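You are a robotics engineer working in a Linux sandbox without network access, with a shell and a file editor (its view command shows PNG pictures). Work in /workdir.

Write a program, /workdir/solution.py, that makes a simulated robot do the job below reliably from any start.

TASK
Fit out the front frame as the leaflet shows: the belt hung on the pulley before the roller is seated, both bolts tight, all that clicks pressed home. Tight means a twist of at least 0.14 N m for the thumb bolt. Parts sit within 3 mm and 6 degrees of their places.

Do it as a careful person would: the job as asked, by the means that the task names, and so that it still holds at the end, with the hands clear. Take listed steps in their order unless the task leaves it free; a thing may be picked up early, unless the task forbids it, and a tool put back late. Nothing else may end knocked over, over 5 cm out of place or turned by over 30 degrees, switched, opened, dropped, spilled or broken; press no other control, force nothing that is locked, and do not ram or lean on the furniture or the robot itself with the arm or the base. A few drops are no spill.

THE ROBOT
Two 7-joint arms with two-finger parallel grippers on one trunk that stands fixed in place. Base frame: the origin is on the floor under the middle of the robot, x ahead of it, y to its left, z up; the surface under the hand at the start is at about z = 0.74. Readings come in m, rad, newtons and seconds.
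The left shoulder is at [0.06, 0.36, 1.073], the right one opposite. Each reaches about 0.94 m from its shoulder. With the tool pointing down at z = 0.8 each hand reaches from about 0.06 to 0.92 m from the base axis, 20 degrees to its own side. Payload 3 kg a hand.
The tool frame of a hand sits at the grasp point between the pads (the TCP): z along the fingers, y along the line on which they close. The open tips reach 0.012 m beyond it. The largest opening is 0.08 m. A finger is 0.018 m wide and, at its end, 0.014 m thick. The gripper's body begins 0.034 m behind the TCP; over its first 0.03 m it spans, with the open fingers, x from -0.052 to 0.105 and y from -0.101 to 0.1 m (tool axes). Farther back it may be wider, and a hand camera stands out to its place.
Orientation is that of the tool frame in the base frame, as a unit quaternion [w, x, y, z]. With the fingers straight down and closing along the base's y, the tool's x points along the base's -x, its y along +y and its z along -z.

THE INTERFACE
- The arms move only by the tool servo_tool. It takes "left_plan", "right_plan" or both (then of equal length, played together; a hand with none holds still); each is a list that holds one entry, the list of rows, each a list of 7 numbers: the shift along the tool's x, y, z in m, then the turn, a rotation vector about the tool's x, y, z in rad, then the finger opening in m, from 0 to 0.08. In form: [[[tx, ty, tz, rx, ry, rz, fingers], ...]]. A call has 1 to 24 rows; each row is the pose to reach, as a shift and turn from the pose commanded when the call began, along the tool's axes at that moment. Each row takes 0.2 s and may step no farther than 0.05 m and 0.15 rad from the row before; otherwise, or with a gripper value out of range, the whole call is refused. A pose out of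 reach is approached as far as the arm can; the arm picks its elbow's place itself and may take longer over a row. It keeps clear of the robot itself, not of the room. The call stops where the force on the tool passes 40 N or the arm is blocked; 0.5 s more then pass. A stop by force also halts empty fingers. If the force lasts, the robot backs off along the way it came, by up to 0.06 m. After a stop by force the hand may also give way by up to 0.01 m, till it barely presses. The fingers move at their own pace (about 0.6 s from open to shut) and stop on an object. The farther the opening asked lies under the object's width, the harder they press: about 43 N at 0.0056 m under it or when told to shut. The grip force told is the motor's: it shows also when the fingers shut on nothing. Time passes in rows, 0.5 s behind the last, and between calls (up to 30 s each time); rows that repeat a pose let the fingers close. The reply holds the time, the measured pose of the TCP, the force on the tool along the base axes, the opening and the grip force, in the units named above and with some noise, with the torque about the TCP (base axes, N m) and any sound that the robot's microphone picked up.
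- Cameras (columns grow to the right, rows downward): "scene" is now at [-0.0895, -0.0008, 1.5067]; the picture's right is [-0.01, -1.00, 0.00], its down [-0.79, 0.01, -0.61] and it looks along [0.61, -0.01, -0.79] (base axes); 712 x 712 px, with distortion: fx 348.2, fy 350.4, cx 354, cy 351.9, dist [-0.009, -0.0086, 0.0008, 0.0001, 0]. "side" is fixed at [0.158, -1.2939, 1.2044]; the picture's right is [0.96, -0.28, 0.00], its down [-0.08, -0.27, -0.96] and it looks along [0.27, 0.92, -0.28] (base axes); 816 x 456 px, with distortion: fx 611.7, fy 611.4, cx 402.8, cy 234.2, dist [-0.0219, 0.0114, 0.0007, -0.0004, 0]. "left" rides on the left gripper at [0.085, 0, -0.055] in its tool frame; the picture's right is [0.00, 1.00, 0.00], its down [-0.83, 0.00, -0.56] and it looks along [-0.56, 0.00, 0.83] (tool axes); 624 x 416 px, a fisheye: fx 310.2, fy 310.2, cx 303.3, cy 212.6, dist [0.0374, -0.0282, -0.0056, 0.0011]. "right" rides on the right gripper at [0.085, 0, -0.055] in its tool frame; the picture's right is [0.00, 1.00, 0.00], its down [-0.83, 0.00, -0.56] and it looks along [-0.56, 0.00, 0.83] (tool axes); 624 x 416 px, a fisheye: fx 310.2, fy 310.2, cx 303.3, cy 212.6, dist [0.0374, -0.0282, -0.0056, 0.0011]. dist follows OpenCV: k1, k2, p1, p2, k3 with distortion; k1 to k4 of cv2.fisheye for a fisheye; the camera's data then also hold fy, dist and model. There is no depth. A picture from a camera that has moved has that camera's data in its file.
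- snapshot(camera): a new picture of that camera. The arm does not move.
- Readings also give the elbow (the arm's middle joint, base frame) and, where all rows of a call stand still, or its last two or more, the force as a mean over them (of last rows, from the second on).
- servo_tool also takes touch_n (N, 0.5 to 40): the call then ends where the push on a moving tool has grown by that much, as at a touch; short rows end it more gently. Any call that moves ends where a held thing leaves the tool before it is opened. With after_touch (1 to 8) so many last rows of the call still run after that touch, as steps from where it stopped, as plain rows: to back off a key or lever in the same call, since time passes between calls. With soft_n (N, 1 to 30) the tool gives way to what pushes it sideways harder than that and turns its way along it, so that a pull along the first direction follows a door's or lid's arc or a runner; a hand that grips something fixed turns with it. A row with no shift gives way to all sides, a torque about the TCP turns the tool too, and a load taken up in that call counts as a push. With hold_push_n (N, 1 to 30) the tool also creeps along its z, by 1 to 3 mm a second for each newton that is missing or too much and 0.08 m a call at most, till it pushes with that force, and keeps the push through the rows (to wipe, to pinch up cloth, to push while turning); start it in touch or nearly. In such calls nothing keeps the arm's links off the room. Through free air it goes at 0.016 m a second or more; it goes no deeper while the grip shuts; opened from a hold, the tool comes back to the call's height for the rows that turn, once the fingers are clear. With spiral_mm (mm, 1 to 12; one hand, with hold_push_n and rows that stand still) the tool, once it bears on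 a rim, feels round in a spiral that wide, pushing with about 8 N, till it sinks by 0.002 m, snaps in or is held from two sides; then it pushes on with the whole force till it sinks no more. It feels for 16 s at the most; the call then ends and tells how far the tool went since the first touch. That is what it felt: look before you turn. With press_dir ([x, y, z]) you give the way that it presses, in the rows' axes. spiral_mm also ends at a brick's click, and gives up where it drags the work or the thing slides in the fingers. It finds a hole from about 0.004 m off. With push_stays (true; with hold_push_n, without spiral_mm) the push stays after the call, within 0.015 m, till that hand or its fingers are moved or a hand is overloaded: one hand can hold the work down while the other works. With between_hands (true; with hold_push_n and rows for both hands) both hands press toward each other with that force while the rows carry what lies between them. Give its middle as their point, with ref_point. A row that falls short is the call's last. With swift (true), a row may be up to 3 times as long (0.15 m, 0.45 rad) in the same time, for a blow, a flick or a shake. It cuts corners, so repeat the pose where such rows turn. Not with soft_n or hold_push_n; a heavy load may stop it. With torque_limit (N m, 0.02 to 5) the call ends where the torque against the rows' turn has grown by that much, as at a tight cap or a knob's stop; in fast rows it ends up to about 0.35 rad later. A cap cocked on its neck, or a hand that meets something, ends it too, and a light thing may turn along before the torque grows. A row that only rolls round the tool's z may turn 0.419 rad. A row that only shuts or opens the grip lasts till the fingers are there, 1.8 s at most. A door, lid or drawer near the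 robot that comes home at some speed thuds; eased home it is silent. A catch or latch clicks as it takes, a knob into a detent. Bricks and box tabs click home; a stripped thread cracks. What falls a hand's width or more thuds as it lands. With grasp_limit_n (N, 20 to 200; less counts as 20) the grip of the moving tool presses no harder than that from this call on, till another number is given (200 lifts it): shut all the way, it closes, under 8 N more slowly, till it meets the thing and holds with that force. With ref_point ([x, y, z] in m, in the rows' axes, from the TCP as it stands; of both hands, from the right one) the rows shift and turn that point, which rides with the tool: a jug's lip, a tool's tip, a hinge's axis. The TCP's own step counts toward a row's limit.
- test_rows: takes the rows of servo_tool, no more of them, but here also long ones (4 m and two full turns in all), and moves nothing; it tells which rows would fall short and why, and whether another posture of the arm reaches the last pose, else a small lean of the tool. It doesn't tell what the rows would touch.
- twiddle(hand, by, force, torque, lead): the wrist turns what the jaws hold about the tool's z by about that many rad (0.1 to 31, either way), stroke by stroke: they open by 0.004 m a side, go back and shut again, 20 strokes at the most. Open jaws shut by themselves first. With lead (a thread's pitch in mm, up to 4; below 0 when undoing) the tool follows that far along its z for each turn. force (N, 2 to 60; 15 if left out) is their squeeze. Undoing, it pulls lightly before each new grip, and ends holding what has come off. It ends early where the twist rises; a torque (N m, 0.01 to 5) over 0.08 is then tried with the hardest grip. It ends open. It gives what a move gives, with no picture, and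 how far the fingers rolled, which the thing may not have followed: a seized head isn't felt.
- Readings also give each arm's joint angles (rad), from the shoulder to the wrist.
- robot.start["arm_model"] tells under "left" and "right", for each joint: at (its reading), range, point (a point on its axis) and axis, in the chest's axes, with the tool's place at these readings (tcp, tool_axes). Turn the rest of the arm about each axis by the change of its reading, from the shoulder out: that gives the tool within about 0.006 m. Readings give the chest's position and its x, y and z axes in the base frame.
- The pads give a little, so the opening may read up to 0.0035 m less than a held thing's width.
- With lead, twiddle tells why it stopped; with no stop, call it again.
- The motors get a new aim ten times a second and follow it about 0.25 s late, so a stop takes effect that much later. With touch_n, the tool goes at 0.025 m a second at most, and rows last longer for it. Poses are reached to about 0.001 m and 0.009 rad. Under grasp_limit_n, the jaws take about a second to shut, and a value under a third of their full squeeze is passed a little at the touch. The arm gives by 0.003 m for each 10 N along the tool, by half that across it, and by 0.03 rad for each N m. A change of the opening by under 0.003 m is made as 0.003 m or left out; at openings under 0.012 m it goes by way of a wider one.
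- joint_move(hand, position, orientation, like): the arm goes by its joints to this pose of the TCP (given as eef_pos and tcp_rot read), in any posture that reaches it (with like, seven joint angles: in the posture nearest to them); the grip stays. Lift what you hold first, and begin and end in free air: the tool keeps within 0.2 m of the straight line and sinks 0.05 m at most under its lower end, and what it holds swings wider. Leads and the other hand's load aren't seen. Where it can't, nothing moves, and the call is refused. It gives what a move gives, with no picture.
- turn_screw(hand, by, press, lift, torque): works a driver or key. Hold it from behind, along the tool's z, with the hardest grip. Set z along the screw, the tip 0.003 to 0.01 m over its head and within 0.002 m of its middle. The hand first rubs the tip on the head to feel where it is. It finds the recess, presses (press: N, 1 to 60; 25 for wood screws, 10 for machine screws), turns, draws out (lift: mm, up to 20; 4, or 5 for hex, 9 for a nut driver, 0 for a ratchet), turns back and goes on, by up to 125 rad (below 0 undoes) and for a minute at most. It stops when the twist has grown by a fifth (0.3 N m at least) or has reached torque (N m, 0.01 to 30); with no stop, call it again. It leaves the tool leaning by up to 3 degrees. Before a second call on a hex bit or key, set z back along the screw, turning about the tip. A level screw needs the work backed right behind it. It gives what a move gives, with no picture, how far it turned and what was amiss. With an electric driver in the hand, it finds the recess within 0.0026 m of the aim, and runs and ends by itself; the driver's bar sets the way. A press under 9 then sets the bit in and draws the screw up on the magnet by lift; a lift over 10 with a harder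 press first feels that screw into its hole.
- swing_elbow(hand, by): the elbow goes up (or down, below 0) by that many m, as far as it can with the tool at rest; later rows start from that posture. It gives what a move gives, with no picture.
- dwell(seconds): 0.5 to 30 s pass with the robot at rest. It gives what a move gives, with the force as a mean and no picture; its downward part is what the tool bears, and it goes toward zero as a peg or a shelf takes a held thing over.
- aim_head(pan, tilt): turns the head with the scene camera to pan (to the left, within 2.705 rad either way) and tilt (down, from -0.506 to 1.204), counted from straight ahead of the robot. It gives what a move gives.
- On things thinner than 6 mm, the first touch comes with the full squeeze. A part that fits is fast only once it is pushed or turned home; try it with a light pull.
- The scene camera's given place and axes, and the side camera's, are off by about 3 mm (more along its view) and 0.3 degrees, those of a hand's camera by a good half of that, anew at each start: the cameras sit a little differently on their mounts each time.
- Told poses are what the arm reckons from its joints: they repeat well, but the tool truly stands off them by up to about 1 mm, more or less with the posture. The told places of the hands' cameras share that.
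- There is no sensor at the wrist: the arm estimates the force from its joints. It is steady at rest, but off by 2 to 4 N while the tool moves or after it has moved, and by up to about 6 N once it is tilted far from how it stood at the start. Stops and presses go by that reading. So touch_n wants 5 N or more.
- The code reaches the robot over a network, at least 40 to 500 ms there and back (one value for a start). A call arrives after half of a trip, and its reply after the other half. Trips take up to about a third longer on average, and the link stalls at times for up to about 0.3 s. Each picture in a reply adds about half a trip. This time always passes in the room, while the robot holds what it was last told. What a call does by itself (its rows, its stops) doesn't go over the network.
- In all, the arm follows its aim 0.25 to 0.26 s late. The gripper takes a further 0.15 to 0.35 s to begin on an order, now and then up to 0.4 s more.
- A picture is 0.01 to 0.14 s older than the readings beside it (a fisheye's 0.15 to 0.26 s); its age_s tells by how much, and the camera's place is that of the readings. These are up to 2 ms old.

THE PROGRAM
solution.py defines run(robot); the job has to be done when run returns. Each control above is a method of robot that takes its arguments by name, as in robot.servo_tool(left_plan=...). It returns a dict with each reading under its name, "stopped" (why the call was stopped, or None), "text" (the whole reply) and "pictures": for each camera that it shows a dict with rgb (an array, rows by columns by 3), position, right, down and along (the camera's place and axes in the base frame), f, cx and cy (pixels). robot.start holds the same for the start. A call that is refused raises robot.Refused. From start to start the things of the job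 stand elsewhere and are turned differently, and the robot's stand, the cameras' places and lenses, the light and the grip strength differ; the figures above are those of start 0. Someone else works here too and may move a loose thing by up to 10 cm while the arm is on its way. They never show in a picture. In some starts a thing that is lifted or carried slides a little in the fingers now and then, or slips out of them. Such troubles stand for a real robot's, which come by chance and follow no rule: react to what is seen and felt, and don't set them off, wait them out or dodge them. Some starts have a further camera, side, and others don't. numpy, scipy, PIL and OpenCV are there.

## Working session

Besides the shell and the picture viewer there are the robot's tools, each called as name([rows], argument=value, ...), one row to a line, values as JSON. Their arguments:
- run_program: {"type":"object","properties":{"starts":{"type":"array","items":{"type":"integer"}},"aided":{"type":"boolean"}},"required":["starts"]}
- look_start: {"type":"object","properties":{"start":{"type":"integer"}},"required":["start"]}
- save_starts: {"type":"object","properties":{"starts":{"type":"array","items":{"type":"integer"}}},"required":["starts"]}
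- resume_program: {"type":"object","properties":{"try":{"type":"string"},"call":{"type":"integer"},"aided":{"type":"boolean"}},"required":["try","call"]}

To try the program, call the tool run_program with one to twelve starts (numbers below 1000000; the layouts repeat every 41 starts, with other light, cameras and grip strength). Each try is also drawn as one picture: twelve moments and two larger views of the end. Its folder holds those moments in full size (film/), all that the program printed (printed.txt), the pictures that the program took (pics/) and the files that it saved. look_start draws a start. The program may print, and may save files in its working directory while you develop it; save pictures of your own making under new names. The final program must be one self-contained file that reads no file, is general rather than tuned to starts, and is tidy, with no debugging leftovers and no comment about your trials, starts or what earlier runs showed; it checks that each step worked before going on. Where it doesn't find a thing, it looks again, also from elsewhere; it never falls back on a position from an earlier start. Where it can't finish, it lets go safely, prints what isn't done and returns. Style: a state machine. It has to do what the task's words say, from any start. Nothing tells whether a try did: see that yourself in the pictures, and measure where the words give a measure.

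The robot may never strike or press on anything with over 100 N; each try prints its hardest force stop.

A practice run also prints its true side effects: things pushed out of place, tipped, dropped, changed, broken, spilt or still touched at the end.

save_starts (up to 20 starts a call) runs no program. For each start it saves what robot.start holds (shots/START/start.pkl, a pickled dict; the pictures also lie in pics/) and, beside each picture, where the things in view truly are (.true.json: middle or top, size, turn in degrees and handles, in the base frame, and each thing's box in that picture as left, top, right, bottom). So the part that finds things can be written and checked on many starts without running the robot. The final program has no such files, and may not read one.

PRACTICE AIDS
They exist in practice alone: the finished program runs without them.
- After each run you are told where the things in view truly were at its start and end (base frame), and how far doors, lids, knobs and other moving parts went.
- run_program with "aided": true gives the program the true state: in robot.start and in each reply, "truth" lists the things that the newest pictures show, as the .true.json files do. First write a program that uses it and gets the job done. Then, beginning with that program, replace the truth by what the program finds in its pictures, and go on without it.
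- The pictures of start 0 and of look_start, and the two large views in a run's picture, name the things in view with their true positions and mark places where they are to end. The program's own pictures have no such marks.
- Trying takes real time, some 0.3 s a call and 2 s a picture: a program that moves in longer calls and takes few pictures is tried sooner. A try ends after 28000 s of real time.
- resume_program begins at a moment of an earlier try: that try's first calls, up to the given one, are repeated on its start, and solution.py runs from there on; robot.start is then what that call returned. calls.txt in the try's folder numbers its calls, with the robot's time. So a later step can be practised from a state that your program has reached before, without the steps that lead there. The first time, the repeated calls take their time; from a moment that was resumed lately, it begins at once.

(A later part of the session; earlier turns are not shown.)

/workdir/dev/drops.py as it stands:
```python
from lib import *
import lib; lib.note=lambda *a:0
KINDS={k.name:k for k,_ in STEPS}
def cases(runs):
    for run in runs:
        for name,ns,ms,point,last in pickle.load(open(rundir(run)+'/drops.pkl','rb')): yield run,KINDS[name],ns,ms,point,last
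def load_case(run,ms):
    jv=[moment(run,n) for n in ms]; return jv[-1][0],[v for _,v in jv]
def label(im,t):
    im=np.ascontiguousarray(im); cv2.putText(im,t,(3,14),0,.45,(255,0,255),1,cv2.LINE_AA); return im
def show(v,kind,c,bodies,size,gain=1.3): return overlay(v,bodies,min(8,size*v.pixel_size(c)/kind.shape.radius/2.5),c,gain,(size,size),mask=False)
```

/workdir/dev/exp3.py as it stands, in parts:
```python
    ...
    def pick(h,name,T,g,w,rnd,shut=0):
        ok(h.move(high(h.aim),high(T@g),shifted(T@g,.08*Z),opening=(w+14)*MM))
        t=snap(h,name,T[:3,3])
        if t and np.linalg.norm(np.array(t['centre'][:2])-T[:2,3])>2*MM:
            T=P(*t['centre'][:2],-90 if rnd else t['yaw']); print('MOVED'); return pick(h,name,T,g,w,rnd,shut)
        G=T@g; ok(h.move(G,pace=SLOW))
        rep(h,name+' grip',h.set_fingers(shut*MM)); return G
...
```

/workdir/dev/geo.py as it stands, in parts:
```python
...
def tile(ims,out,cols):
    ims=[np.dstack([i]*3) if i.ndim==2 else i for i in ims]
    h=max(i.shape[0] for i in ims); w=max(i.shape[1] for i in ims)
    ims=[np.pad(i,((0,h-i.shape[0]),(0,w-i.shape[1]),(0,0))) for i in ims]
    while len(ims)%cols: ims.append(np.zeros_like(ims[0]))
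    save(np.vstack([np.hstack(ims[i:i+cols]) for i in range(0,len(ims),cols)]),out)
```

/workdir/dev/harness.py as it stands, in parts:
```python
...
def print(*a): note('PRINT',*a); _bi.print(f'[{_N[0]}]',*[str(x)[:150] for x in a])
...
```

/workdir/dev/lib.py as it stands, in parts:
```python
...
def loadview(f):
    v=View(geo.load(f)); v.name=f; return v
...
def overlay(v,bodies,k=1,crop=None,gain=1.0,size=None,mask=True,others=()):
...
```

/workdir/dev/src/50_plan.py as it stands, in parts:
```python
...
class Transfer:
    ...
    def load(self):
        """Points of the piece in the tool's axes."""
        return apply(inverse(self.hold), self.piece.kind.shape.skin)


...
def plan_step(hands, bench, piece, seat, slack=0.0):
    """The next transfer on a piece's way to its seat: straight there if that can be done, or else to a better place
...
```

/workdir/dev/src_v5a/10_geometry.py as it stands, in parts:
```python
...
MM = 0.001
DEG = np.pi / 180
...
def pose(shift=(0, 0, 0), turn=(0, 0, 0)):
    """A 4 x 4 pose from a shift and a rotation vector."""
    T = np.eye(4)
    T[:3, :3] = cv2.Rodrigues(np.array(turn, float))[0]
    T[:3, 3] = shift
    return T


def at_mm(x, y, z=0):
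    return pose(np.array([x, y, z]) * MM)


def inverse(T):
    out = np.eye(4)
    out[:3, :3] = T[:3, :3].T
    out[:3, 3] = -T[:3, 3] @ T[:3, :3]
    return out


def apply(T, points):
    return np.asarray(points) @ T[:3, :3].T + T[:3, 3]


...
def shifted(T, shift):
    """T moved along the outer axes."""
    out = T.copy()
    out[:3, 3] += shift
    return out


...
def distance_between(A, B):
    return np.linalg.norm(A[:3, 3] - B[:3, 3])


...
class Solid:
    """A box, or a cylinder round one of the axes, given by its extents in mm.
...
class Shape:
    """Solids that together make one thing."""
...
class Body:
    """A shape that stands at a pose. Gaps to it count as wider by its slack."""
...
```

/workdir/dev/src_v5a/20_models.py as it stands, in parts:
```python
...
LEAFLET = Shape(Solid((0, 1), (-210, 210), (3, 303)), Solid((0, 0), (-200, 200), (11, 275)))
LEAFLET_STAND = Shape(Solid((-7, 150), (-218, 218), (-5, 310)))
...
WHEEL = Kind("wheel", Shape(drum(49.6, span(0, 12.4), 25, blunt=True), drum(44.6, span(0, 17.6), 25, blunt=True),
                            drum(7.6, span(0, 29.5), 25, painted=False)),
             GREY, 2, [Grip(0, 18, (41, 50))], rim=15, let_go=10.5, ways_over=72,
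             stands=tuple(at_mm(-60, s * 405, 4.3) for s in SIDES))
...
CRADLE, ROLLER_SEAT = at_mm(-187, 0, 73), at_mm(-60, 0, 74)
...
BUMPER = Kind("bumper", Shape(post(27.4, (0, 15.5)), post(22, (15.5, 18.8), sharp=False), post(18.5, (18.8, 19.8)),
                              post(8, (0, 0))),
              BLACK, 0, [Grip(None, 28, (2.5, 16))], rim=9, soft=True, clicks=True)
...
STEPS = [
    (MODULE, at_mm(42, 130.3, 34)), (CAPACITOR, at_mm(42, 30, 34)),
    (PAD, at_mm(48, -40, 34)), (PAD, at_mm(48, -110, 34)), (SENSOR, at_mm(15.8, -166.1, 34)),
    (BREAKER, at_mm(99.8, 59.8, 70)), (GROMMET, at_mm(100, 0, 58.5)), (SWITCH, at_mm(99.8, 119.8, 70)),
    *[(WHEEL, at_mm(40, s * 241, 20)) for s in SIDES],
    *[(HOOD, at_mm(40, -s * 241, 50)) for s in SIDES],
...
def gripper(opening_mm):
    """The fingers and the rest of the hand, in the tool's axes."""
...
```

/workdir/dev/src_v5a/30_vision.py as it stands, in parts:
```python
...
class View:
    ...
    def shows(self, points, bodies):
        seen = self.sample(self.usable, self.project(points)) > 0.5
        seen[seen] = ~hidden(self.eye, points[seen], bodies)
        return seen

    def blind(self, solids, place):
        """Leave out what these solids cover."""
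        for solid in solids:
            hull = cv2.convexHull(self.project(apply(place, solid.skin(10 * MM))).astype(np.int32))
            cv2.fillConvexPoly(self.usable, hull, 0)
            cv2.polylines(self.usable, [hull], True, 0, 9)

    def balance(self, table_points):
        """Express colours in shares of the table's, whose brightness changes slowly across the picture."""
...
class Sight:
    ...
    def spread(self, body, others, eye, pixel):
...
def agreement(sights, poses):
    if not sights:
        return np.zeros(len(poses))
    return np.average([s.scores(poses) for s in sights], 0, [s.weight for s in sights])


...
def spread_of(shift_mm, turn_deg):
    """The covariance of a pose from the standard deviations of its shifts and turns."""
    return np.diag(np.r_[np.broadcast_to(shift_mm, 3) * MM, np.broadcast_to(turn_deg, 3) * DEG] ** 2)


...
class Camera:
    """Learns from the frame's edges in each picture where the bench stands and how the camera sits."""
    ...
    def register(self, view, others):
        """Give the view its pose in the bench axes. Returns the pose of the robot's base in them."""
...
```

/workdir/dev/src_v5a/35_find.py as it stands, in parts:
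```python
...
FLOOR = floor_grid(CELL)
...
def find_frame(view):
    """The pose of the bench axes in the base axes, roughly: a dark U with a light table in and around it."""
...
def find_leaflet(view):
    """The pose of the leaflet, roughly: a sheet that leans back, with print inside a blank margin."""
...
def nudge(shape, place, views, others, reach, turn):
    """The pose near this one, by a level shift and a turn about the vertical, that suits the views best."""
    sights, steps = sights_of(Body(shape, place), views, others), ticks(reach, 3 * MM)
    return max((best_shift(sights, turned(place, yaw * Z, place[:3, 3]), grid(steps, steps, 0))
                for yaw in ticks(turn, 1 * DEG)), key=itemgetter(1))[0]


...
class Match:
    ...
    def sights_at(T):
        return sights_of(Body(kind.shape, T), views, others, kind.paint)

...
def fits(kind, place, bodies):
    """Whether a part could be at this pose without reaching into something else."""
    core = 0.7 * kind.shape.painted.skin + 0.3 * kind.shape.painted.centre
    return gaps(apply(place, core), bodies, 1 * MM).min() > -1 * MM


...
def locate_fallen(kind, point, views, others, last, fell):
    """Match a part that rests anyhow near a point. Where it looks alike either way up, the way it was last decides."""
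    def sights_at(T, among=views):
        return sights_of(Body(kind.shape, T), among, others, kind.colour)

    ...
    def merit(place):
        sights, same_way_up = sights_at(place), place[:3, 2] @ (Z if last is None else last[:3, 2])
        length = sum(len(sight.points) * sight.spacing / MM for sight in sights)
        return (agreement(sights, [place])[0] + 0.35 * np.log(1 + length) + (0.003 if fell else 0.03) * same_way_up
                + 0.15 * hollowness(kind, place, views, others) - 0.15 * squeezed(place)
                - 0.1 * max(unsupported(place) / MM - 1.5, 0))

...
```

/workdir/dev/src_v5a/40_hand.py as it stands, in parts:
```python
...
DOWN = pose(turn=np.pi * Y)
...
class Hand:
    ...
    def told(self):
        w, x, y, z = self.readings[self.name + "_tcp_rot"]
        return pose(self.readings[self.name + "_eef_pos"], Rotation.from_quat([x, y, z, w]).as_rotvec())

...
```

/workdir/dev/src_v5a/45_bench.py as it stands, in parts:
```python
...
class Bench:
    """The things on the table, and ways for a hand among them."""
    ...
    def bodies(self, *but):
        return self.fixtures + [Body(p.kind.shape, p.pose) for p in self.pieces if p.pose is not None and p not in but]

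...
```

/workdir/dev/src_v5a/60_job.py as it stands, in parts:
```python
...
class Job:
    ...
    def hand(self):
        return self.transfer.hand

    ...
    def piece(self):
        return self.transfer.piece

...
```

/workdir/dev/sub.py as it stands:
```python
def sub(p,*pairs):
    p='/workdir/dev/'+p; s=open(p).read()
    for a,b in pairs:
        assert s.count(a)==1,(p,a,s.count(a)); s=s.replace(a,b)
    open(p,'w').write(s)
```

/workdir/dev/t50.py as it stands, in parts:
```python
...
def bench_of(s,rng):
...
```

View /tmp/g.png

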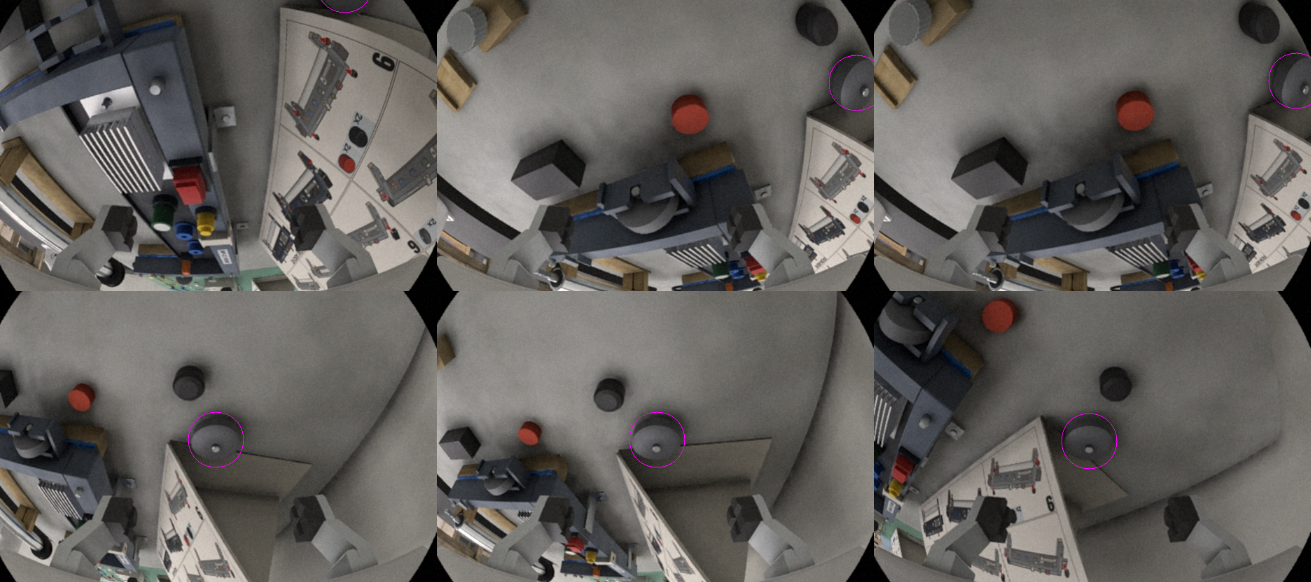

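```bash
cd /workdir/dev; sed -n 1,30p src/35_find.py; sed -n 52,290p src/35_find.py; sed -n 45,49p src/20_models.py; sed -n 103,112p lib.py; grep -n "LEAFLET" src/*.py; ls ../runs/046_start89/pics | grep png | sort -n | awk -F_ '$1>660 && $1<700 || $1>825 && $1<860' | tr '\n' ' '
```

```text
# ------------------------------------------------------------------ finding things

SIGHT_RANGE = 0.4       # from how far a hand's camera still tells the parts apart
CELL = 6 * MM
HEADINGS = np.arange(0, 180, 15) * DEG
NO_MATCH, WEAK_MATCH, FAIR_MATCH, CLEAR_MATCH = 0.5, 0.9, 1.1, 1.3


def floor_height(points):
    """The height of what a loose part would lie on: the frame's tray or the table."""
    return (np.abs(points - TRAY.centre)[..., :2] < TRAY.half[:2]).all(-1) * (TRAY.centre + TRAY.half)[2]


def floor_grid(cell):
    """Points on the floor of the work area, in rows along x and columns along y."""
    xs, ys = np.arange(-0.27 + cell / 2, 0.36, cell), np.arange(-0.468 + cell / 2, 0.468, cell)
    points = grid(xs, ys, 0).reshape(len(xs), len(ys), 3)
    return points + floor_height(points)[..., None] * Z


FLOOR = floor_grid(CELL)


def resting(shape, attitude):
    """The pose in which a shape, turned so, rests on the origin."""
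    return shifted(attitude, -Body(shape, attitude).foot)


    contrast = [view.sample(ink, view.project(apply_each(poses, points))).mean(1) for points in (inside, outside)]
    return poses[np.argmax(contrast[0] - contrast[1])]


def nudge(shape, place, views, others, reach, turn):
    """The pose near this one, by a level shift and a turn about the vertical, that suits the views best."""
    sights, steps = sights_of(Body(shape, place), views, others), ticks(reach, 3 * MM)
    return max((best_shift(sights, turned(place, yaw * Z, place[:3, 3]), grid(steps, steps, 0))
                for yaw in ticks(turn, 1 * DEG)), key=itemgetter(1))[0]


def likely_places(painted, paint, floor, views, others):
    """Points of a floor where the views show a patch of a paint, or else of strange edges, in about the size of
    a body. Each comes with how clear the patch is, the clearest first."""
    fine, lift, sums = floor_grid(CELL / 2), (painted.top if paint and paint.on_top else painted.centre[2]) * Z, 0
    fine[..., 2] = np.kron(floor[..., 2], np.ones((2, 2)))
    for view in views:
        image = view.paint(paint) if paint else view.strange(others)
        seen = cv2.resize(view.shows(floor + lift, others) / (view.pixel_size(floor) / MM) ** 2, fine.shape[1::-1])
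        sums += np.dstack([seen * view.sample(image, view.project(fine + lift)), seen])
    steps = ticks(painted.shape.radius + 15 * MM, CELL / 2)
    cells = grid(steps, steps, 0)
    ring = np.round(np.linalg.norm(cells, axis=1) / (1.5 * MM)).astype(int)

    def mean_over(area):
        kernel = (np.bincount(ring, area) / np.maximum(np.bincount(ring), 1))[ring] / area.sum()
        total = cv2.filter2D(sums, -1, kernel.reshape(len(steps), -1), borderType=cv2.BORDER_CONSTANT)
        return total[..., 0] / (total[..., 1] + 0.05)

    inner, near, far = (np.isfinite(painted.hit(painted.centre + 9 * Z, unit(cells - 9 * Z), grow * MM))
                        for grow in ((0.5, 5, 14) if paint else (3, 9, 18)))
    response = mean_over(inner) - mean_over(far & ~near)
    peaks = (response == cv2.dilate(response, np.ones((7, 7)))) & (response > 0.12)
    found = sorted(zip(response[peaks], fine[peaks]), key=itemgetter(0), reverse=True)[:12]
    least = 0.3 * (painted.shape.high - painted.shape.low).min()
    return [(clarity, place) for clarity, place in found
            if gaps(place + painted.centre[None] * Z, others, 2 * least) > least]


def likely_points(kind, views, others):
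    """The same for the middle of a part that may lie on its side or on something else: clarity, cue and point."""
    above = FLOOR.reshape(-1, 3) * (1, 1, 0) - 99 * Z
    supports = [body for body in others if body.shape not in (LEAFLET_STAND, ROLLER.shape)]
    depth = np.min([body.hit(99 * Z, unit(above)) for body in supports], 0)
    tops = np.dstack([FLOOR[..., :2], np.maximum(99 + depth * unit(above)[:, 2], 0).reshape(FLOOR.shape[:2])])
    standing, lying = (Body(kind.shape.painted, resting(kind.shape, pose(turn=angle * X))) for angle in (0, 90 * DEG))
    ways = [(0.6, lying, None, FLOOR), (0.5, lying, None, tops)]
    if kind.paint:
        ways += [(1, standing, kind.paint, FLOOR), (1, lying, kind.paint, FLOOR), (0.7, lying, kind.paint, tops)]
    return [(trust * clarity, paint, place + body.centre * Z) for trust, body, paint, floor in ways
            for clarity, place in likely_places(body, paint, floor, views, others)]


@dataclass
class Match:
    """A pose for a part, how well the views agree with it, and how much of the part the best one shows."""
    pose: np.ndarray
    score: float
    share: float

    @property
    def absent(self):
        return self.share > 0.3 and self.score < NO_MATCH + 0.1


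def judged(sights, place):
    return Match(place, agreement(sights, [place])[0], max((s.share for s in sights), default=0))


def presence(kind, place, views, others, paint=None):
    """How well the views agree with a part apart from the lines of other bodies. What would lie under the frame
    counts against it, since the shade there passes for many things."""
    body = Body(kind.shape, place)
    bare = [sight.view.without(others, 1 * MM, 5) for sight in sights_of(body, views, others)]
    covered = (UNDER_FRAME.distance(apply(place, kind.shape.skin)) < 0).mean()
    return judged(sights_of(body, bare, others, paint), place).score - 0.8 * covered


def settle(kind, guess, views, others, reach, yaws=(0,)):
    """Match a resting part near a guess: shifted by up to reach, and turned by about one of the yaws."""
    def sights_at(T):
        return sights_of(Body(kind.shape, T), views, others, kind.paint)

    def spun(T, angles):
        return [turned(T, yaw * Z, apply(T, kind.shape.centre)) for yaw in ((0,) if kind.spins(T) else angles)]

    steps = ticks(reach, 1.5 * MM)
    place, _ = max((best_shift(sights_at(T), T, grid(steps, steps, 0)) for T in spun(guess, yaws)), key=itemgetter(1))
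    sights, steps = sights_at(place), ticks(min(reach, kind.shape.radius / 8), 1 * MM)
    fine = ticks(min(9 * DEG, 10 * MM / kind.shape.radius), 1.7 * MM / kind.shape.radius)
    place, _ = max((best_shift(sights, T, grid(steps, steps, 0)) for T in spun(place, fine)), key=itemgetter(1))
    sights, spread = sights_at(place), spread_of((2, 2, 0.2), (0.1, 0.1, 0.01 if kind.spins(place) else 4))
    return judged(sights, fit(sights, place, place, spread, pose(apply(place, kind.shape.centre)))[0])


def locate(kind, guess, views, others, reach):
    """Match a part close to a guess, or farther off where that is clearly better. The roller, which its cradle and
    its seat keep in line, is told by its end."""
    if kind is not ROLLER:
        near = settle(kind, guess, views, others, reach)
        far = near if near.score > CLEAR_MATCH else settle(kind, guess, views, others, 3 * reach, ticks(30, 15) * DEG)
        return far if far.score > max(near.score + 0.2, FAIR_MATCH) else near
    match = settle(ROLLER_END, guess, views, [*others, Body(ROLLER.shape.painted, guess)], 2 * reach)
    shift = apply(match.pose - guess, ROLLER_END.shape.centre)
    return Match(shifted(guess, shift * Y), match.score, match.share)


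def candidates(kind, views, others):
    """Matches of a kind of part wherever it may be, the likelier places first. A drab one is told more by its lines."""
    if kind.paint and not kind.stands:
        cues = [kind.colour, None][:1 + kind.paint.drab]
        for paint in dict.fromkeys([kind.paint, kind.colour]):
            places = likely_places(Body(kind.shape.painted, ORIGIN), paint, FLOOR, views, others)
            for place in [place for _, place in places if off_edge(place) > 0][:8]:
                match = settle(kind, pose(place), views, others, 5 * MM + kind.shape.radius / 6, HEADINGS)
                if off_edge(match.pose[:3, 3]) > 6 * MM and match.score > NO_MATCH:
                    scores = [presence(kind, match.pose, views, others, cue) for cue in cues]
                    yield replace(match, score=np.mean(scores))


def fits(kind, place, bodies):
    """Whether a part could be at this pose without reaching into something else."""
    core = 0.7 * kind.shape.painted.skin + 0.3 * kind.shape.painted.centre
    return gaps(apply(place, core), bodies, 1 * MM).min() > -1 * MM


def locate_seated(kind, seat, views, others):
    """Match a part in its seat or stand, or on its way into it."""
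    rises = np.arange(0, kind.rim - 2, 2) * MM
    return max((settle(kind, shifted(seat, rise * Z), views, others, 1.5 * MM) for rise in rises),
               key=attrgetter("score"))


@cache
def attitudes(kind):
    """Turns that cover the ways in which a part may lie: on each face at every heading, and leaning."""
    found, alike = [], np.array([turn @ roll for turn in kind.turns for roll in kind.rolls])[:, :3, :3]
    known = np.zeros((1, 3, 3))
    for tilt, spin in itertools.product((0, 180, 90, 30, 150, 60, 120), (0, 90)):
        for yaw in range(0, 360, 30 if tilt % 90 else 15):
            turn = pose(turn=yaw * DEG * Z) @ pose(turn=tilt * DEG * Y) @ pose(turn=spin * DEG * Z)
            if (known * turn[:3, :3]).sum((1, 2)).max() < 1 + 2 * np.cos(10 * DEG):
                found.append(turn @ pose(-kind.shape.painted.centre))
                known = np.concatenate([known, turn[:3, :3] @ alike])
    return found


def hollowness(kind, place, views, others):
    """Whether the views show the dark inside of a part where its mouth would be, from -1 to 1."""
    if not kind.mouth:
        return 0
    points, bodies = apply(place, kind.mouth.skin(3 * MM)), [*others, Body(kind.shape, place)]
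    shades = np.concatenate([view.sample(view.shades, view.project(points[view.shows(points, bodies)]))
                             for view in views])
    return np.clip((0.07 - np.percentile(shades.mean(1), 25)) / 0.04, -1, 1) if len(shades) > len(points) / 2 else 0


def locate_fallen(kind, point, views, others, last, fell):
    """Match a part that rests anyhow near a point. Where it looks alike either way up, the way it was last decides."""
    def sights_at(T, among=views):
        return sights_of(Body(kind.shape, T), among, others, kind.colour)

    def unsupported(place, shift=0):
        return np.abs(gaps(apply(place, kind.shape.rims) + shift, others, 8 * MM).min(-1))

    def squeezed(place):
        return kind is not BELT and not fits(kind, place, others)

    def tried(start):
        resting_shifts = shifts[unsupported(start, shifts[:, None]) < 2.5 * MM]
        return best_shift(sights_at(start, coarse), start, resting_shifts) if len(resting_shifts) else (start, 0)

    def refined(place, rounds, spread):
        for among in rounds:
            place, _ = fit(sights_at(place, among), place, place, spread, pose(apply(place, kind.shape.centre)))
        return place

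    def polished(place, turn):
        start = turned(place, turn, apply(place, kind.shape.centre))
        start, _ = best_shift(sights_at(start), start, grid(*3 * [ticks(6, 1.2)]) * MM)
        return refined(start, (views, views), spread_of(1, 5))

    def merit(place):
        sights, same_way_up = sights_at(place), place[:3, 2] @ (Z if last is None else last[:3, 2])
        length = sum(len(sight.points) * sight.spacing / MM for sight in sights)
        return (agreement(sights, [place])[0] + 0.35 * np.log(1 + length) + (0.003 if fell else 0.03) * same_way_up
                + 0.15 * hollowness(kind, place, views, others) - 0.15 * squeezed(place)
                - 0.1 * max(unsupported(place) / MM - 1.5, 0))

    step = (3 if kind.shape.radius < 30 * MM else 4) * MM
    coarse, shifts = [view.shrunk(3) for view in views], grid(ticks(6, 1) * step, ticks(6, 1) * step, ticks(15, 3) * MM)
    others = [body for body in others
              if np.linalg.norm(body.centre - point) < body.shape.radius + kind.shape.radius + 0.1]
    starts = sorted((tried(shifted(T, point)) for T in attitudes(kind)), key=itemgetter(1))
    places = [refined(T, (coarse, coarse, views), spread_of(3, 10)) for T, _ in starts[-24:]]
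    upright = settle(kind, pose(point * (1, 1, 0) + floor_height(point) * Z), views, others, 6 * step, HEADINGS).pose
    best = max(upright, *places, key=merit)
    best = max((polished(best, 9 * DEG * axis) for axis in (0 * Z, X, -X, Y, -Y, Z, -Z)), key=merit)
    best = max(best, turned(best, np.pi * best[:3, 0], apply(best, kind.shape.centre)), key=merit)
    best = upright if tilt_of(best) < 20 * DEG and merit(upright) > merit(best) - 0.1 else best
    best = min((best @ roll for roll in kind.rolls), key=tilt_of)
    singly = [presence(kind, best, [sight.view], others, kind.colour) for sight in sights_at(best) if sight.share > 0.2]
    score = min(presence(kind, best, views, others, kind.colour), np.median(singly or 0) + 0.15)
    return replace(judged(sights_at(best), best), score=score - 0.3 * squeezed(best) - (unsupported(best) > 4 * MM))


def locate_roller(views, others):
    """Match the roller wherever it lies between its cradle and its seat: its pulley first, then the direction
    in which its far end rests on something, then the roll of its flats."""
    def sights_at(shape, T, among=views):
        return sights_of(Body(shape, T), among, others, ROLLER.paint)

    def end_at(T):
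        return judged(sights_of(Body(ROLLER_END.shape, T), views, [*others, Body(ROLLER.shape.painted, T)]), T)

    def aligned(place):
        for among in coarse, views:
            pivot = place @ pose(PULLEY_END.centre)
            turns = grid(ticks(10, 0.5), 0, ticks(12, 1)) * DEG
            places = np.array([turned(place, turn, pivot[:3, 3]) for turn in turns])
            unsupported = np.abs(gaps(apply_each(places, far_half), others, 10 * MM).min(1))
            scores = agreement(sights_at(ROLLER.shape, place, among), places)
            place = places[np.argmax(scores - 0.03 * unsupported / MM)]
            ends = [end_at(place @ pose(turn=roll * DEG * Y)) for roll in ticks(90, 6)]
            place = max(ends, key=attrgetter("score")).pose
            place, _ = fit(sights_at(ROLLER.shape, place, among), place, place, spread_of(2, (0.1, 4, 1)), pivot)
        place = min((place @ roll for roll in ROLLER.rolls), key=tilt_of)
        place = next((shifted(line, place[:3, 3] * Y) for line in (CRADLE, ROLLER_SEAT) if in_line(place, line)), place)
        whole = judged(sights_at(ROLLER.shape, place), place)
        note("   roller", p6(place), whole.score, end_at(place).score)  #DBG
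        return replace(whole, score=(2 * whole.score + end_at(place).score) / 3)

    far_half = ROLLER.shape.skin[ROLLER.shape.skin[:, 1] > 0]
    coarse, shifts = [view.shrunk(2) for view in views], grid(ticks(18, 3), ticks(48, 3), ticks(20, 4)) * MM
    starts = [best_shift(sights_at(PULLEY_END, T, coarse), T, shifts)
              for T in (at_mm(x, 0, z) for x in range(-225, 0, 35) for z in (54, 94))]
    return max((aligned(T) for T, _ in sorted(starts, key=itemgetter(1))[-3:]), key=attrgetter("score"))



NEXT_JOB = Shape(*[Solid(span(x, 18), (-600, -481), (0, 13)) for x in (-215, -168)],
                 Solid((-280, -40), (-900, -600), (0, 14)),
                 Solid((-35, 100), (-900, -545), (0, 75)), Solid((125, 350), (-900, -595), (0, 260)))

def raw_view(run,n,org=(.5,-.015,.74),w=80,bodies=()):
    v=loadview(picture_of(run,n)); B=Bench().bodies()+list(bodies); cam=Camera(pose(org),spread_of((1.5,1.5,3),.2)); cam.spread[:6,:6]=spread_of(1,.05)
    v.blind(gripper(w)[0].solids,v.told@inverse(LENS)); cam.register(v,B[1:])
    table = FLOOR[::2, ::2].reshape(-1, 3) * (1, 1, 0) + 2 * MM * Z
    v.balance(table[v.shows(table,B)]); return v
Bench.first=lambda s,kind: next(p for p in s.pieces if p.kind is kind)
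src/20_models.py:50:LEAFLET = Shape(Solid((0, 1), (-210, 210), (3, 303)), Solid((0, 0), (-200, 200), (11, 275)))
src/20_models.py:51:LEAFLET_STAND = Shape(Solid((-7, 150), (-218, 218), (-5, 310)))
src/20_models.py:52:LEAFLET_LEAN = pose(turn=30 * DEG * Y)
src/35_find.py:50:    poses = [pose((x, y, 0), yaw * Z) @ LEAFLET_LEAN
src/35_find.py:94:    supports = [body for body in others if body.shape not in (LEAFLET_STAND, ROLLER.shape)]
src/45_bench.py:26:        return self.fixtures[-1].shape is LEAFLET_STAND
src/60_job.py:161:                leaflet = nudge(LEAFLET, find_leaflet(view), [view], self.bench.bodies(), 42 * MM, 12 * DEG)
src/60_job.py:162:                self.bench.fixtures.append(Body(LEAFLET_STAND, leaflet))
662_left.png 665_left.png 669_left.png 672_left.png 675_left.png 678_left.png 681_left.png 685_right.png 688_right.png 692_right.png 695_right.png 698_right.png 829_left.png 832_left.png 835_left.png 838_left.png 841_left.png 846_right.png 850_left.png 854_left.png 857_left.png 
```

```bash
cd /workdir/dev; export OMP_NUM_THREADS=1; cat > t75.py <<'E'
from t50 import *
D='/workdir/runs/046_start89/pics/'
hands,bench=bench_of(7,np.random.default_rng(1))
view=loadview(glob.glob(D+'00[1-9]_scene.png')[0]); cam=Camera(find_frame(view),spread_of((3,3,5),.3)); cam.register(view,[])
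leaf=nudge(LEAFLET,find_leaflet(view),[view],Bench().bodies(),42*MM,12*DEG); print(p6(leaf)); bench.fixtures[-1]=Body(LEAFLET_STAND,leaf)
n=0
for kind,seat in STEPS:
    p=min([p for p in bench.loose if p.kind is kind],key=lambda p:distance_between(p.pose,seat))
    if kind is WHEEL:
        n+=1
        if n==2: p.pose=None; wheel=p; break
    p.fitted=True; p.pose=seat
bench.roller.pose=shifted(CRADLE,-46*MM*Y)
for p in bench.loose:
    if p.kind is BUMPER and p.pose[1,3]>0: p.pose=at_mm(203,299,0)
def rv(n):
    v=loadview(glob.glob(D+f'{n}_*.png')[0]); B=bench.bodies(); cam=Camera(pose((.5,-.015,.74)),spread_of((1.5,1.5,3),.2)); cam.spread[:6,:6]=spread_of(1,.05)
    v.blind(gripper(80)[0].solids,v.told@inverse(LENS)); cam.register(v,B[1:])
    table = FLOOR[::2, ::2].reshape(-1, 3) * (1, 1, 0) + 2 * MM * Z
    v.balance(table[v.shows(table,B)]); return v
if __name__=='__main__':
  ims=[]
  for ns in (672,675,678),(835,838,841):
    vs=[rv(n) for n in ns]; P=np.array([.237,.241,.014])
    m=locate_fallen(WHEEL,P,vs,bench.bodies(),None,True); print(p6(m.pose),apply(m.pose,WHEEL.shape.centre)/MM,m.score,m.share,fits(WHEEL,m.pose,bench.bodies()))
    for v in vs: ims.append(overlay(v,[Body(WHEEL.shape,m.pose),Body(LEAFLET,leaf),bench.fixtures[-1]],1.6,P,1.3,(400,330),mask=True))
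  tile(ims,'/tmp/g.png',3)
  wheel.pose=m.pose; tf=plan_step(hands,bench,wheel,seat); print(tf.cost,tf.hand and (tf.hand.name,tf.piece.kind.name,p6(tf.pick.way[0]@DOWN),tf.pick.draw))
E
time python t75.py
```

```text
[175.5   10.     0.     1.05  29.99  -3.91]
[221.21 265.21   5.81  66.2   21.92  30.81] [234.88 246.33  14.87] 0.8348589522809367 1.0 True
[258.5  260.97   6.01  63.51 -31.06 -46.09] [240.08 246.79  15.19] 0.7858478598176236 1.0 True
36.056898318827365 ('left', 'wheel', array([243.29, 255.  ,  23.81, -28.93, -17.02, -90.39]), (np.float64(0.0), np.float64(0.0), np.float64(0.0)))
real	0m29.950s
user	0m29.689s
sys	0m0.355s
```

View /tmp/g.png

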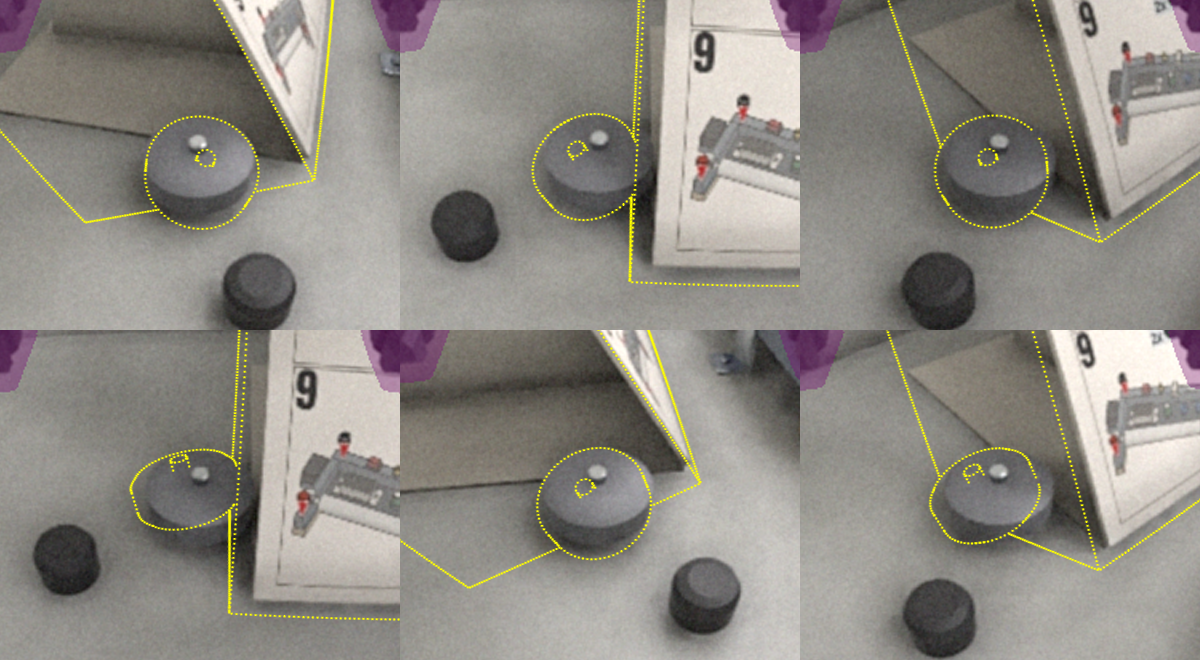

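```bash
cd /workdir/dev; export OMP_NUM_THREADS=1; cat > ed.py <<'E'
from sub import sub
sub('src/20_models.py',("LEAFLET_STAND = Shape(Solid((-7, 150), (-218, 218), (-5, 310)))\n",
"""# The hands keep off all of the leaning leaflet but the low nooks under its sides, into which a part can roll.
LEAFLET_STAND = Shape(Solid((-7, 8), (-218, 218), (-5, 310)), Solid((-7, 150), (-218, 218), (120, 310)),
                      Solid((-7, 150), (-150, 150), (-5, 310)))
"""))
E
python ed.py; python t75.py &
cat > t76.py <<'E'
import glob,json,numpy as np,sys
fs=sorted(glob.glob(f'/workdir/runs/{sys.argv[1]}/pics/*.json'),key=lambda f:int(f.split('/')[-1].split('_')[0]))
for f in fs:
    j=json.load(open(f)); p=np.array(j['position']); n=int(f.split('/')[-1].split('_')[0])
    if 'scene' in f or 'side' in f or not int(sys.argv[2])<n<int(sys.argv[3]): continue
    a=np.array(j['along']); d=np.array(j['down']); t=p+0.0933*a+0.0398*d-(.5,-.015,.74)
    print(f.split('/')[-1][:-5],(t*1000).round().astype(int).tolist(),end='; ')
E
python t76.py 046_start72 170 340; wait
```

```text
171_left [-237, -282, 90]; 178_left [101, 57, 110]; 187_left [-147, 256, 96]; 195_left [93, -2, 110]; 210_left [-108, 145, 96]; 216_left [94, 343, 45]; 224_left [98, 322, 77]; 228_left [91, 326, 78]; 233_left [105, 335, 77]; 236_left [94, 336, 91]; 242_left [101, 117, 111]; 252_left [-59, 402, 126]; 259_left [41, 240, 101]; 273_right [-58, -403, 128]; 278_right [41, -240, 101]; 290_right [-44, -293, 106]; 296_right [230, -412, 68]; 303_right [245, -419, 100]; 307_right [257, -430, 97]; 310_right [227, -436, 96]; 314_right [240, -415, 93]; 319_right [41, -239, 105]; 330_left [-52, 304, 91]; 335_left [42, 239, 103]; [175.5   10.     0.     1.05  29.99  -3.91]
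[218.09 262.15   6.65  67.34  28.    38.68] [234.82 245.39  14.67] 0.8122700280335119 1.0 True
[222.49 260.47  12.51  85.23  27.69  28.49] [237.18 240.26  13.21] 1.3046081540979768 1.0 True
33.37191855313236 ('left', 'wheel', array([227.05, 241.28,  21.47, -29.85,  33.13,  76.86]), (np.float64(0.0), np.float64(0.0), np.float64(0.0)))
```

View /tmp/g.png

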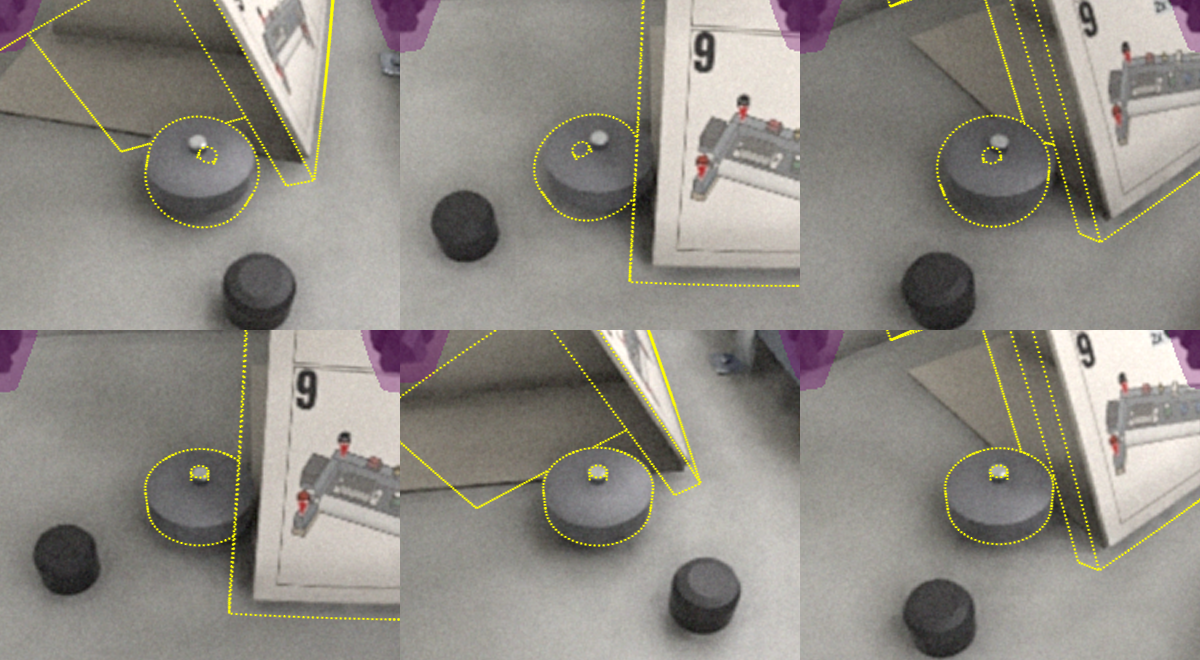

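```bash
cd /workdir/dev; export OMP_NUM_THREADS=1; grep -n -A5 "^WHEEL" src/20_models.py; grep -n -A12 "def colour" src/20_models.py; cat > t77.py <<'E'
from t75 import *
import inspect,lib
src=open('src/35_find.py').read(); a=src.index('def locate_fallen'); b=src.index('def locate_roller')
s=src[a:b].replace("    upright = settle","    for (T0,s0),T in zip(starts[-24:],places): print(round(np.degrees(np.arccos(abs(T0[2,1])))),(apply(T0,kind.shape.centre)/MM).round(),round(s0,2),'->',round(np.degrees(np.arccos(abs(T[2,1])))),(apply(T,kind.shape.centre)/MM).round(),round(merit(T),2),round(agreement(sights_at(T),[T])[0],2)) if merit(T)>2.5 or abs(T0[2,1])>.99 else 0\n    print('true',merit(TRUE),agreement(sights_at(TRUE),[TRUE]),len(starts))\n    upright = settle")
TRUE=pose(np.array([222.49,260.47,12.51])*MM,np.array([85.23,27.69,28.49])*DEG)
exec(s)
vs=[rv(n) for n in (672,675,678)]; P=np.array([.237,.241,.014])
m=locate_fallen(WHEEL,P,vs,bench.bodies(),None,True)
E
python t77.py; python - <<'E'
import cv2,numpy as np
D='/workdir/runs/046_start72/pics/'
cv2.imwrite('/tmp/h.png',np.hstack([cv2.imread(D+n+'_left.png') for n in ('210','216')]))
E
```

```text
142:WHEEL = Kind("wheel", Shape(drum(49.6, span(0, 12.4), 25, blunt=True), drum(44.6, span(0, 17.6), 25, blunt=True),
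143-                            drum(7.6, span(0, 29.5), 25, painted=False)),
144-             GREY, 2, [Grip(0, 18, (41, 50))], rim=15, let_go=10.5, ways_over=72,
145-             stands=tuple(at_mm(-60, s * 405, 4.3) for s in SIDES))
146-HOOD = Kind("hood", Shape(block(62.6, 36, (0, 28))),
147-            GLOSSY_BLACK, 2, [Grip(90, 63, (9, 28)), Grip(0, 36.5, (21.5, 28))],
105:    def colour(self):
106-        """Its paint, if that stands out on all its faces."""
107-        return None if self.paint is GREY or self.paint and self.paint.on_top else self.paint
108-
109-    @cached_property
110-    def turns(self):
111-        """The turns about its z that leave the part as it was."""
112-        return [pose(turn=angle * Z) for angle in np.linspace(0, 2 * np.pi, self.ways_round or 24, False)]
113-
114-    @cached_property
115-    def rolls(self):
116-        """The same about its y."""
117-        angles = np.linspace(0, 2 * np.pi, self.ways_over, False)
[175.5   10.     0.     1.05  29.99  -3.91]
30 [237. 237.  17.] 0.89 -> 29 [236. 237.  17.] 2.89 0.69
30 [237. 241.  17.] 0.92 -> 37 [237. 242.  15.] 2.52 0.7
30 [233. 249.  17.] 0.98 -> 30 [236. 247.  16.] 2.81 0.66
30 [233. 249.  20.] 1.01 -> 20 [231. 248.  15.] 2.76 0.47
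30 [233. 249.  20.] 1.06 -> 19 [234. 245.  15.] 3.02 0.77
30 [237. 249.  17.] 1.09 -> 19 [237. 247.  16.] 3.02 0.74
30 [233. 249.  17.] 1.1 -> 21 [235. 246.  15.] 3.1 0.84
30 [233. 249.  17.] 1.12 -> 17 [235. 246.  15.] 3.06 0.81
30 [237. 249.  17.] 1.13 -> 21 [236. 246.  15.] 3.09 0.82
30 [237. 241.  17.] 1.14 -> 35 [237. 242.  15.] 2.61 0.75
30 [233. 249.  20.] 1.15 -> 17 [235. 245.  15.] 3.05 0.79
30 [237. 241.  20.] 1.15 -> 20 [239. 240.  19.] 2.92 0.82
0 [237. 249.  14.] 1.2 -> 14 [238. 246.   9.] 2.56 0.72
true 3.186518486441107 [0.94] 37
```

View /tmp/h.png

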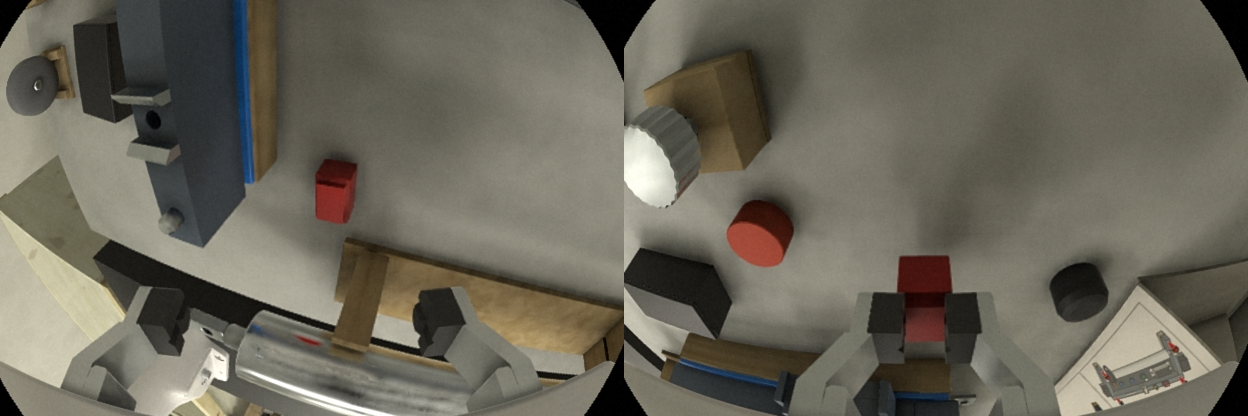

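```bash
cd /workdir/dev; export OMP_NUM_THREADS=1; sed -n 207,216p ../runs/046_start72/calls.txt; grep -l "locate_fallen" t*.py | tr '\n' ' '; ls ../runs/*/drops.pkl | tr '\n' ' '; cat t57.py; cat > ../solution.py <<'E'
import numpy as np
def run(robot):
    r=robot.start
    print({k:np.round(v,4).tolist() for k,v in r.items() if k.startswith('left_')})
    print(r['text'][-300:])
E
```

```text
207 569.2 s servo_tool
208 571.5 s servo_tool
209 574.0 s servo_tool
210 574.4 s test_rows
211 580.0 s servo_tool
212 581.9 s servo_tool
213 582.2 s snapshot
214 587.2 s servo_tool
215 589.5 s servo_tool
216 591.4 s servo_tool
t21.py t22.py t40.py t44.py t45.py t75.py t77.py ../runs/019_start18/drops.pkl ../runs/019_start3/drops.pkl from t45 import *
for run,ns,old in list(exam_cases(['037_start44','037_start52','035','028'],['roller']))[:3]:
    try: job,vs=load_case(run,ns)
    except Exception as e: print(run,'skip',e); continue
    m=locate_roller(vs,job.bench.bodies()); print(run,old,round(m.score,2),p6(m.pose))
job=job_at('037_start38',318); job.belt.pose=None; job.roller.pose=CRADLE@pose((0,0,.002),(0,.5,0.01))
tf=plan_step(job.hands,job.bench,job.roller,ROLLER_SEAT); print(tf.cost,p6(tf.goal))
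job.roller.pose=CRADLE; job.belt.pose=shifted(hanging_belt(CRADLE),(0,.03,-.01)); tf=plan_step(job.hands,job.bench,job.belt,hanging_belt(CRADLE)); print(tf.cost,p6(tf.goal))
for c in list(exam_cases(['038_start54','038_start57'],['switch','sensor','bolt']))[:3]: print(one(c))
run,ns,_=next(exam_cases(['038_start54'],['wheel'])); job,vs=load_case(run,ns); print([round(locate_seated(WHEEL,s,vs,job.bench.bodies()).score,2) for s in WHEEL.stands])
```

resume_program(try="046_start72", call=211)

```text
start 72: the program ran to its end; ended at 580 s after 0 calls; force stops 1, the hardest at 40 N; side effects: none; picture: runs/047_start72/film.png
truly, at the start (base frame, m): drive roller middle [0.313, -0.015, 0.813], turned -90.0 degrees; ribbed belt middle [0.333, -0.374, 0.744], turned -92.0 degrees; frame wheel middle [0.44, 0.39, 0.769], turned -90.0 degrees; motor pad middle [0.728, 0.381, 0.749], turned -88.0 degrees; frame wheel middle [0.44, -0.42, 0.769], turned -90.0 degrees; motor pad middle [0.63, -0.426, 0.749], turned -83.0 degrees; finned power module middle [0.305, 0.349, 0.755], turned -90.0 degrees; capacitor middle [0.371, 0.402, 0.758], turned -87.0 degrees; cord grommet middle [0.348, 0.236, 0.751], turned -20.0 degrees; wheel hood middle [0.445, 0.292, 0.754], turned -99.0 degrees; deck cushion middle [0.526, 0.335, 0.747], turned -107.0 degrees; corner bumper middle [0.671, 0.295, 0.75], turned -88.0 degrees; thumb bolt middle [0.525, 0.39, 0.763], turned -90.0 degrees; wheel hood middle [0.46, -0.305, 0.754], turned -49.0 degrees; deck cushion middle [0.584, -0.352, 0.747], turned -107.0 degrees; corner bumper middle [0.678, -0.3, 0.75], turned -77.0 degrees
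truly, at the end (base frame, m): drive roller middle [0.313, -0.015, 0.813], turned -90.0 degrees; ribbed belt middle [0.333, -0.374, 0.744], turned -92.0 degrees; frame wheel middle [0.44, 0.39, 0.769], turned -90.0 degrees; motor pad middle [0.548, -0.125, 0.783], turned -86.0 degrees; frame wheel middle [0.44, -0.42, 0.769], turned -90.0 degrees; motor pad middle [0.548, -0.055, 0.783], turned -71.0 degrees; finned power module middle [0.542, 0.116, 0.789], turned -90.0 degrees; capacitor middle [0.543, 0.015, 0.792], turned 167.0 degrees; cord grommet middle [0.6, -0.015, 0.809], turned 90.0 degrees; wheel hood middle [0.445, 0.292, 0.754], turned -99.0 degrees; deck cushion middle [0.526, 0.335, 0.747], turned -107.0 degrees; corner bumper middle [0.671, 0.295, 0.75], turned -88.0 degrees; thumb bolt middle [0.525, 0.39, 0.763], turned -90.0 degrees; wheel hood middle [0.46, -0.305, 0.754], turned -49.0 degrees; deck cushion middle [0.584, -0.352, 0.747], turned -107.0 degrees; corner bumper middle [0.678, -0.3, 0.75], turned -77.0 degrees
{'left_eef_pos': [0.4683, 0.3638, 0.8684], 'left_tcp_rot': [-0.008, 0.198, 0.98, -0.009], 'left_wrist_force': [1.2, 0.7, -1.4], 'left_mean force': [1.0, 0.71, -1.09], 'left_wrist_torque': [-0.02, 0.12, 0.14], 'left_width': 0.0795, 'left_finger_force': 0.2, 'left_joint angles': [0.197, 0.007, -0.206, 2.69, 0.035, 0.464, -0.438], 'left_elbow': [0.145, 0.36, 1.388]}
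28, -0.045, 1.239, -0.527]
right_elbow: [0.09, -0.393, 1.397]
left joints allow a turn about the tool's z of: [3.142, -2.443]
chest position: [-0.0002, 0.0001, 1.0731]
chest axes: [[1.0, 0.0, 0.0], [0.0, 1.0, 0.0], [0.0, 0.0, 1.0]]
head pan, tilt: [-0.009, 0.981]
stops so far: 1, the hardest at 40 N
```

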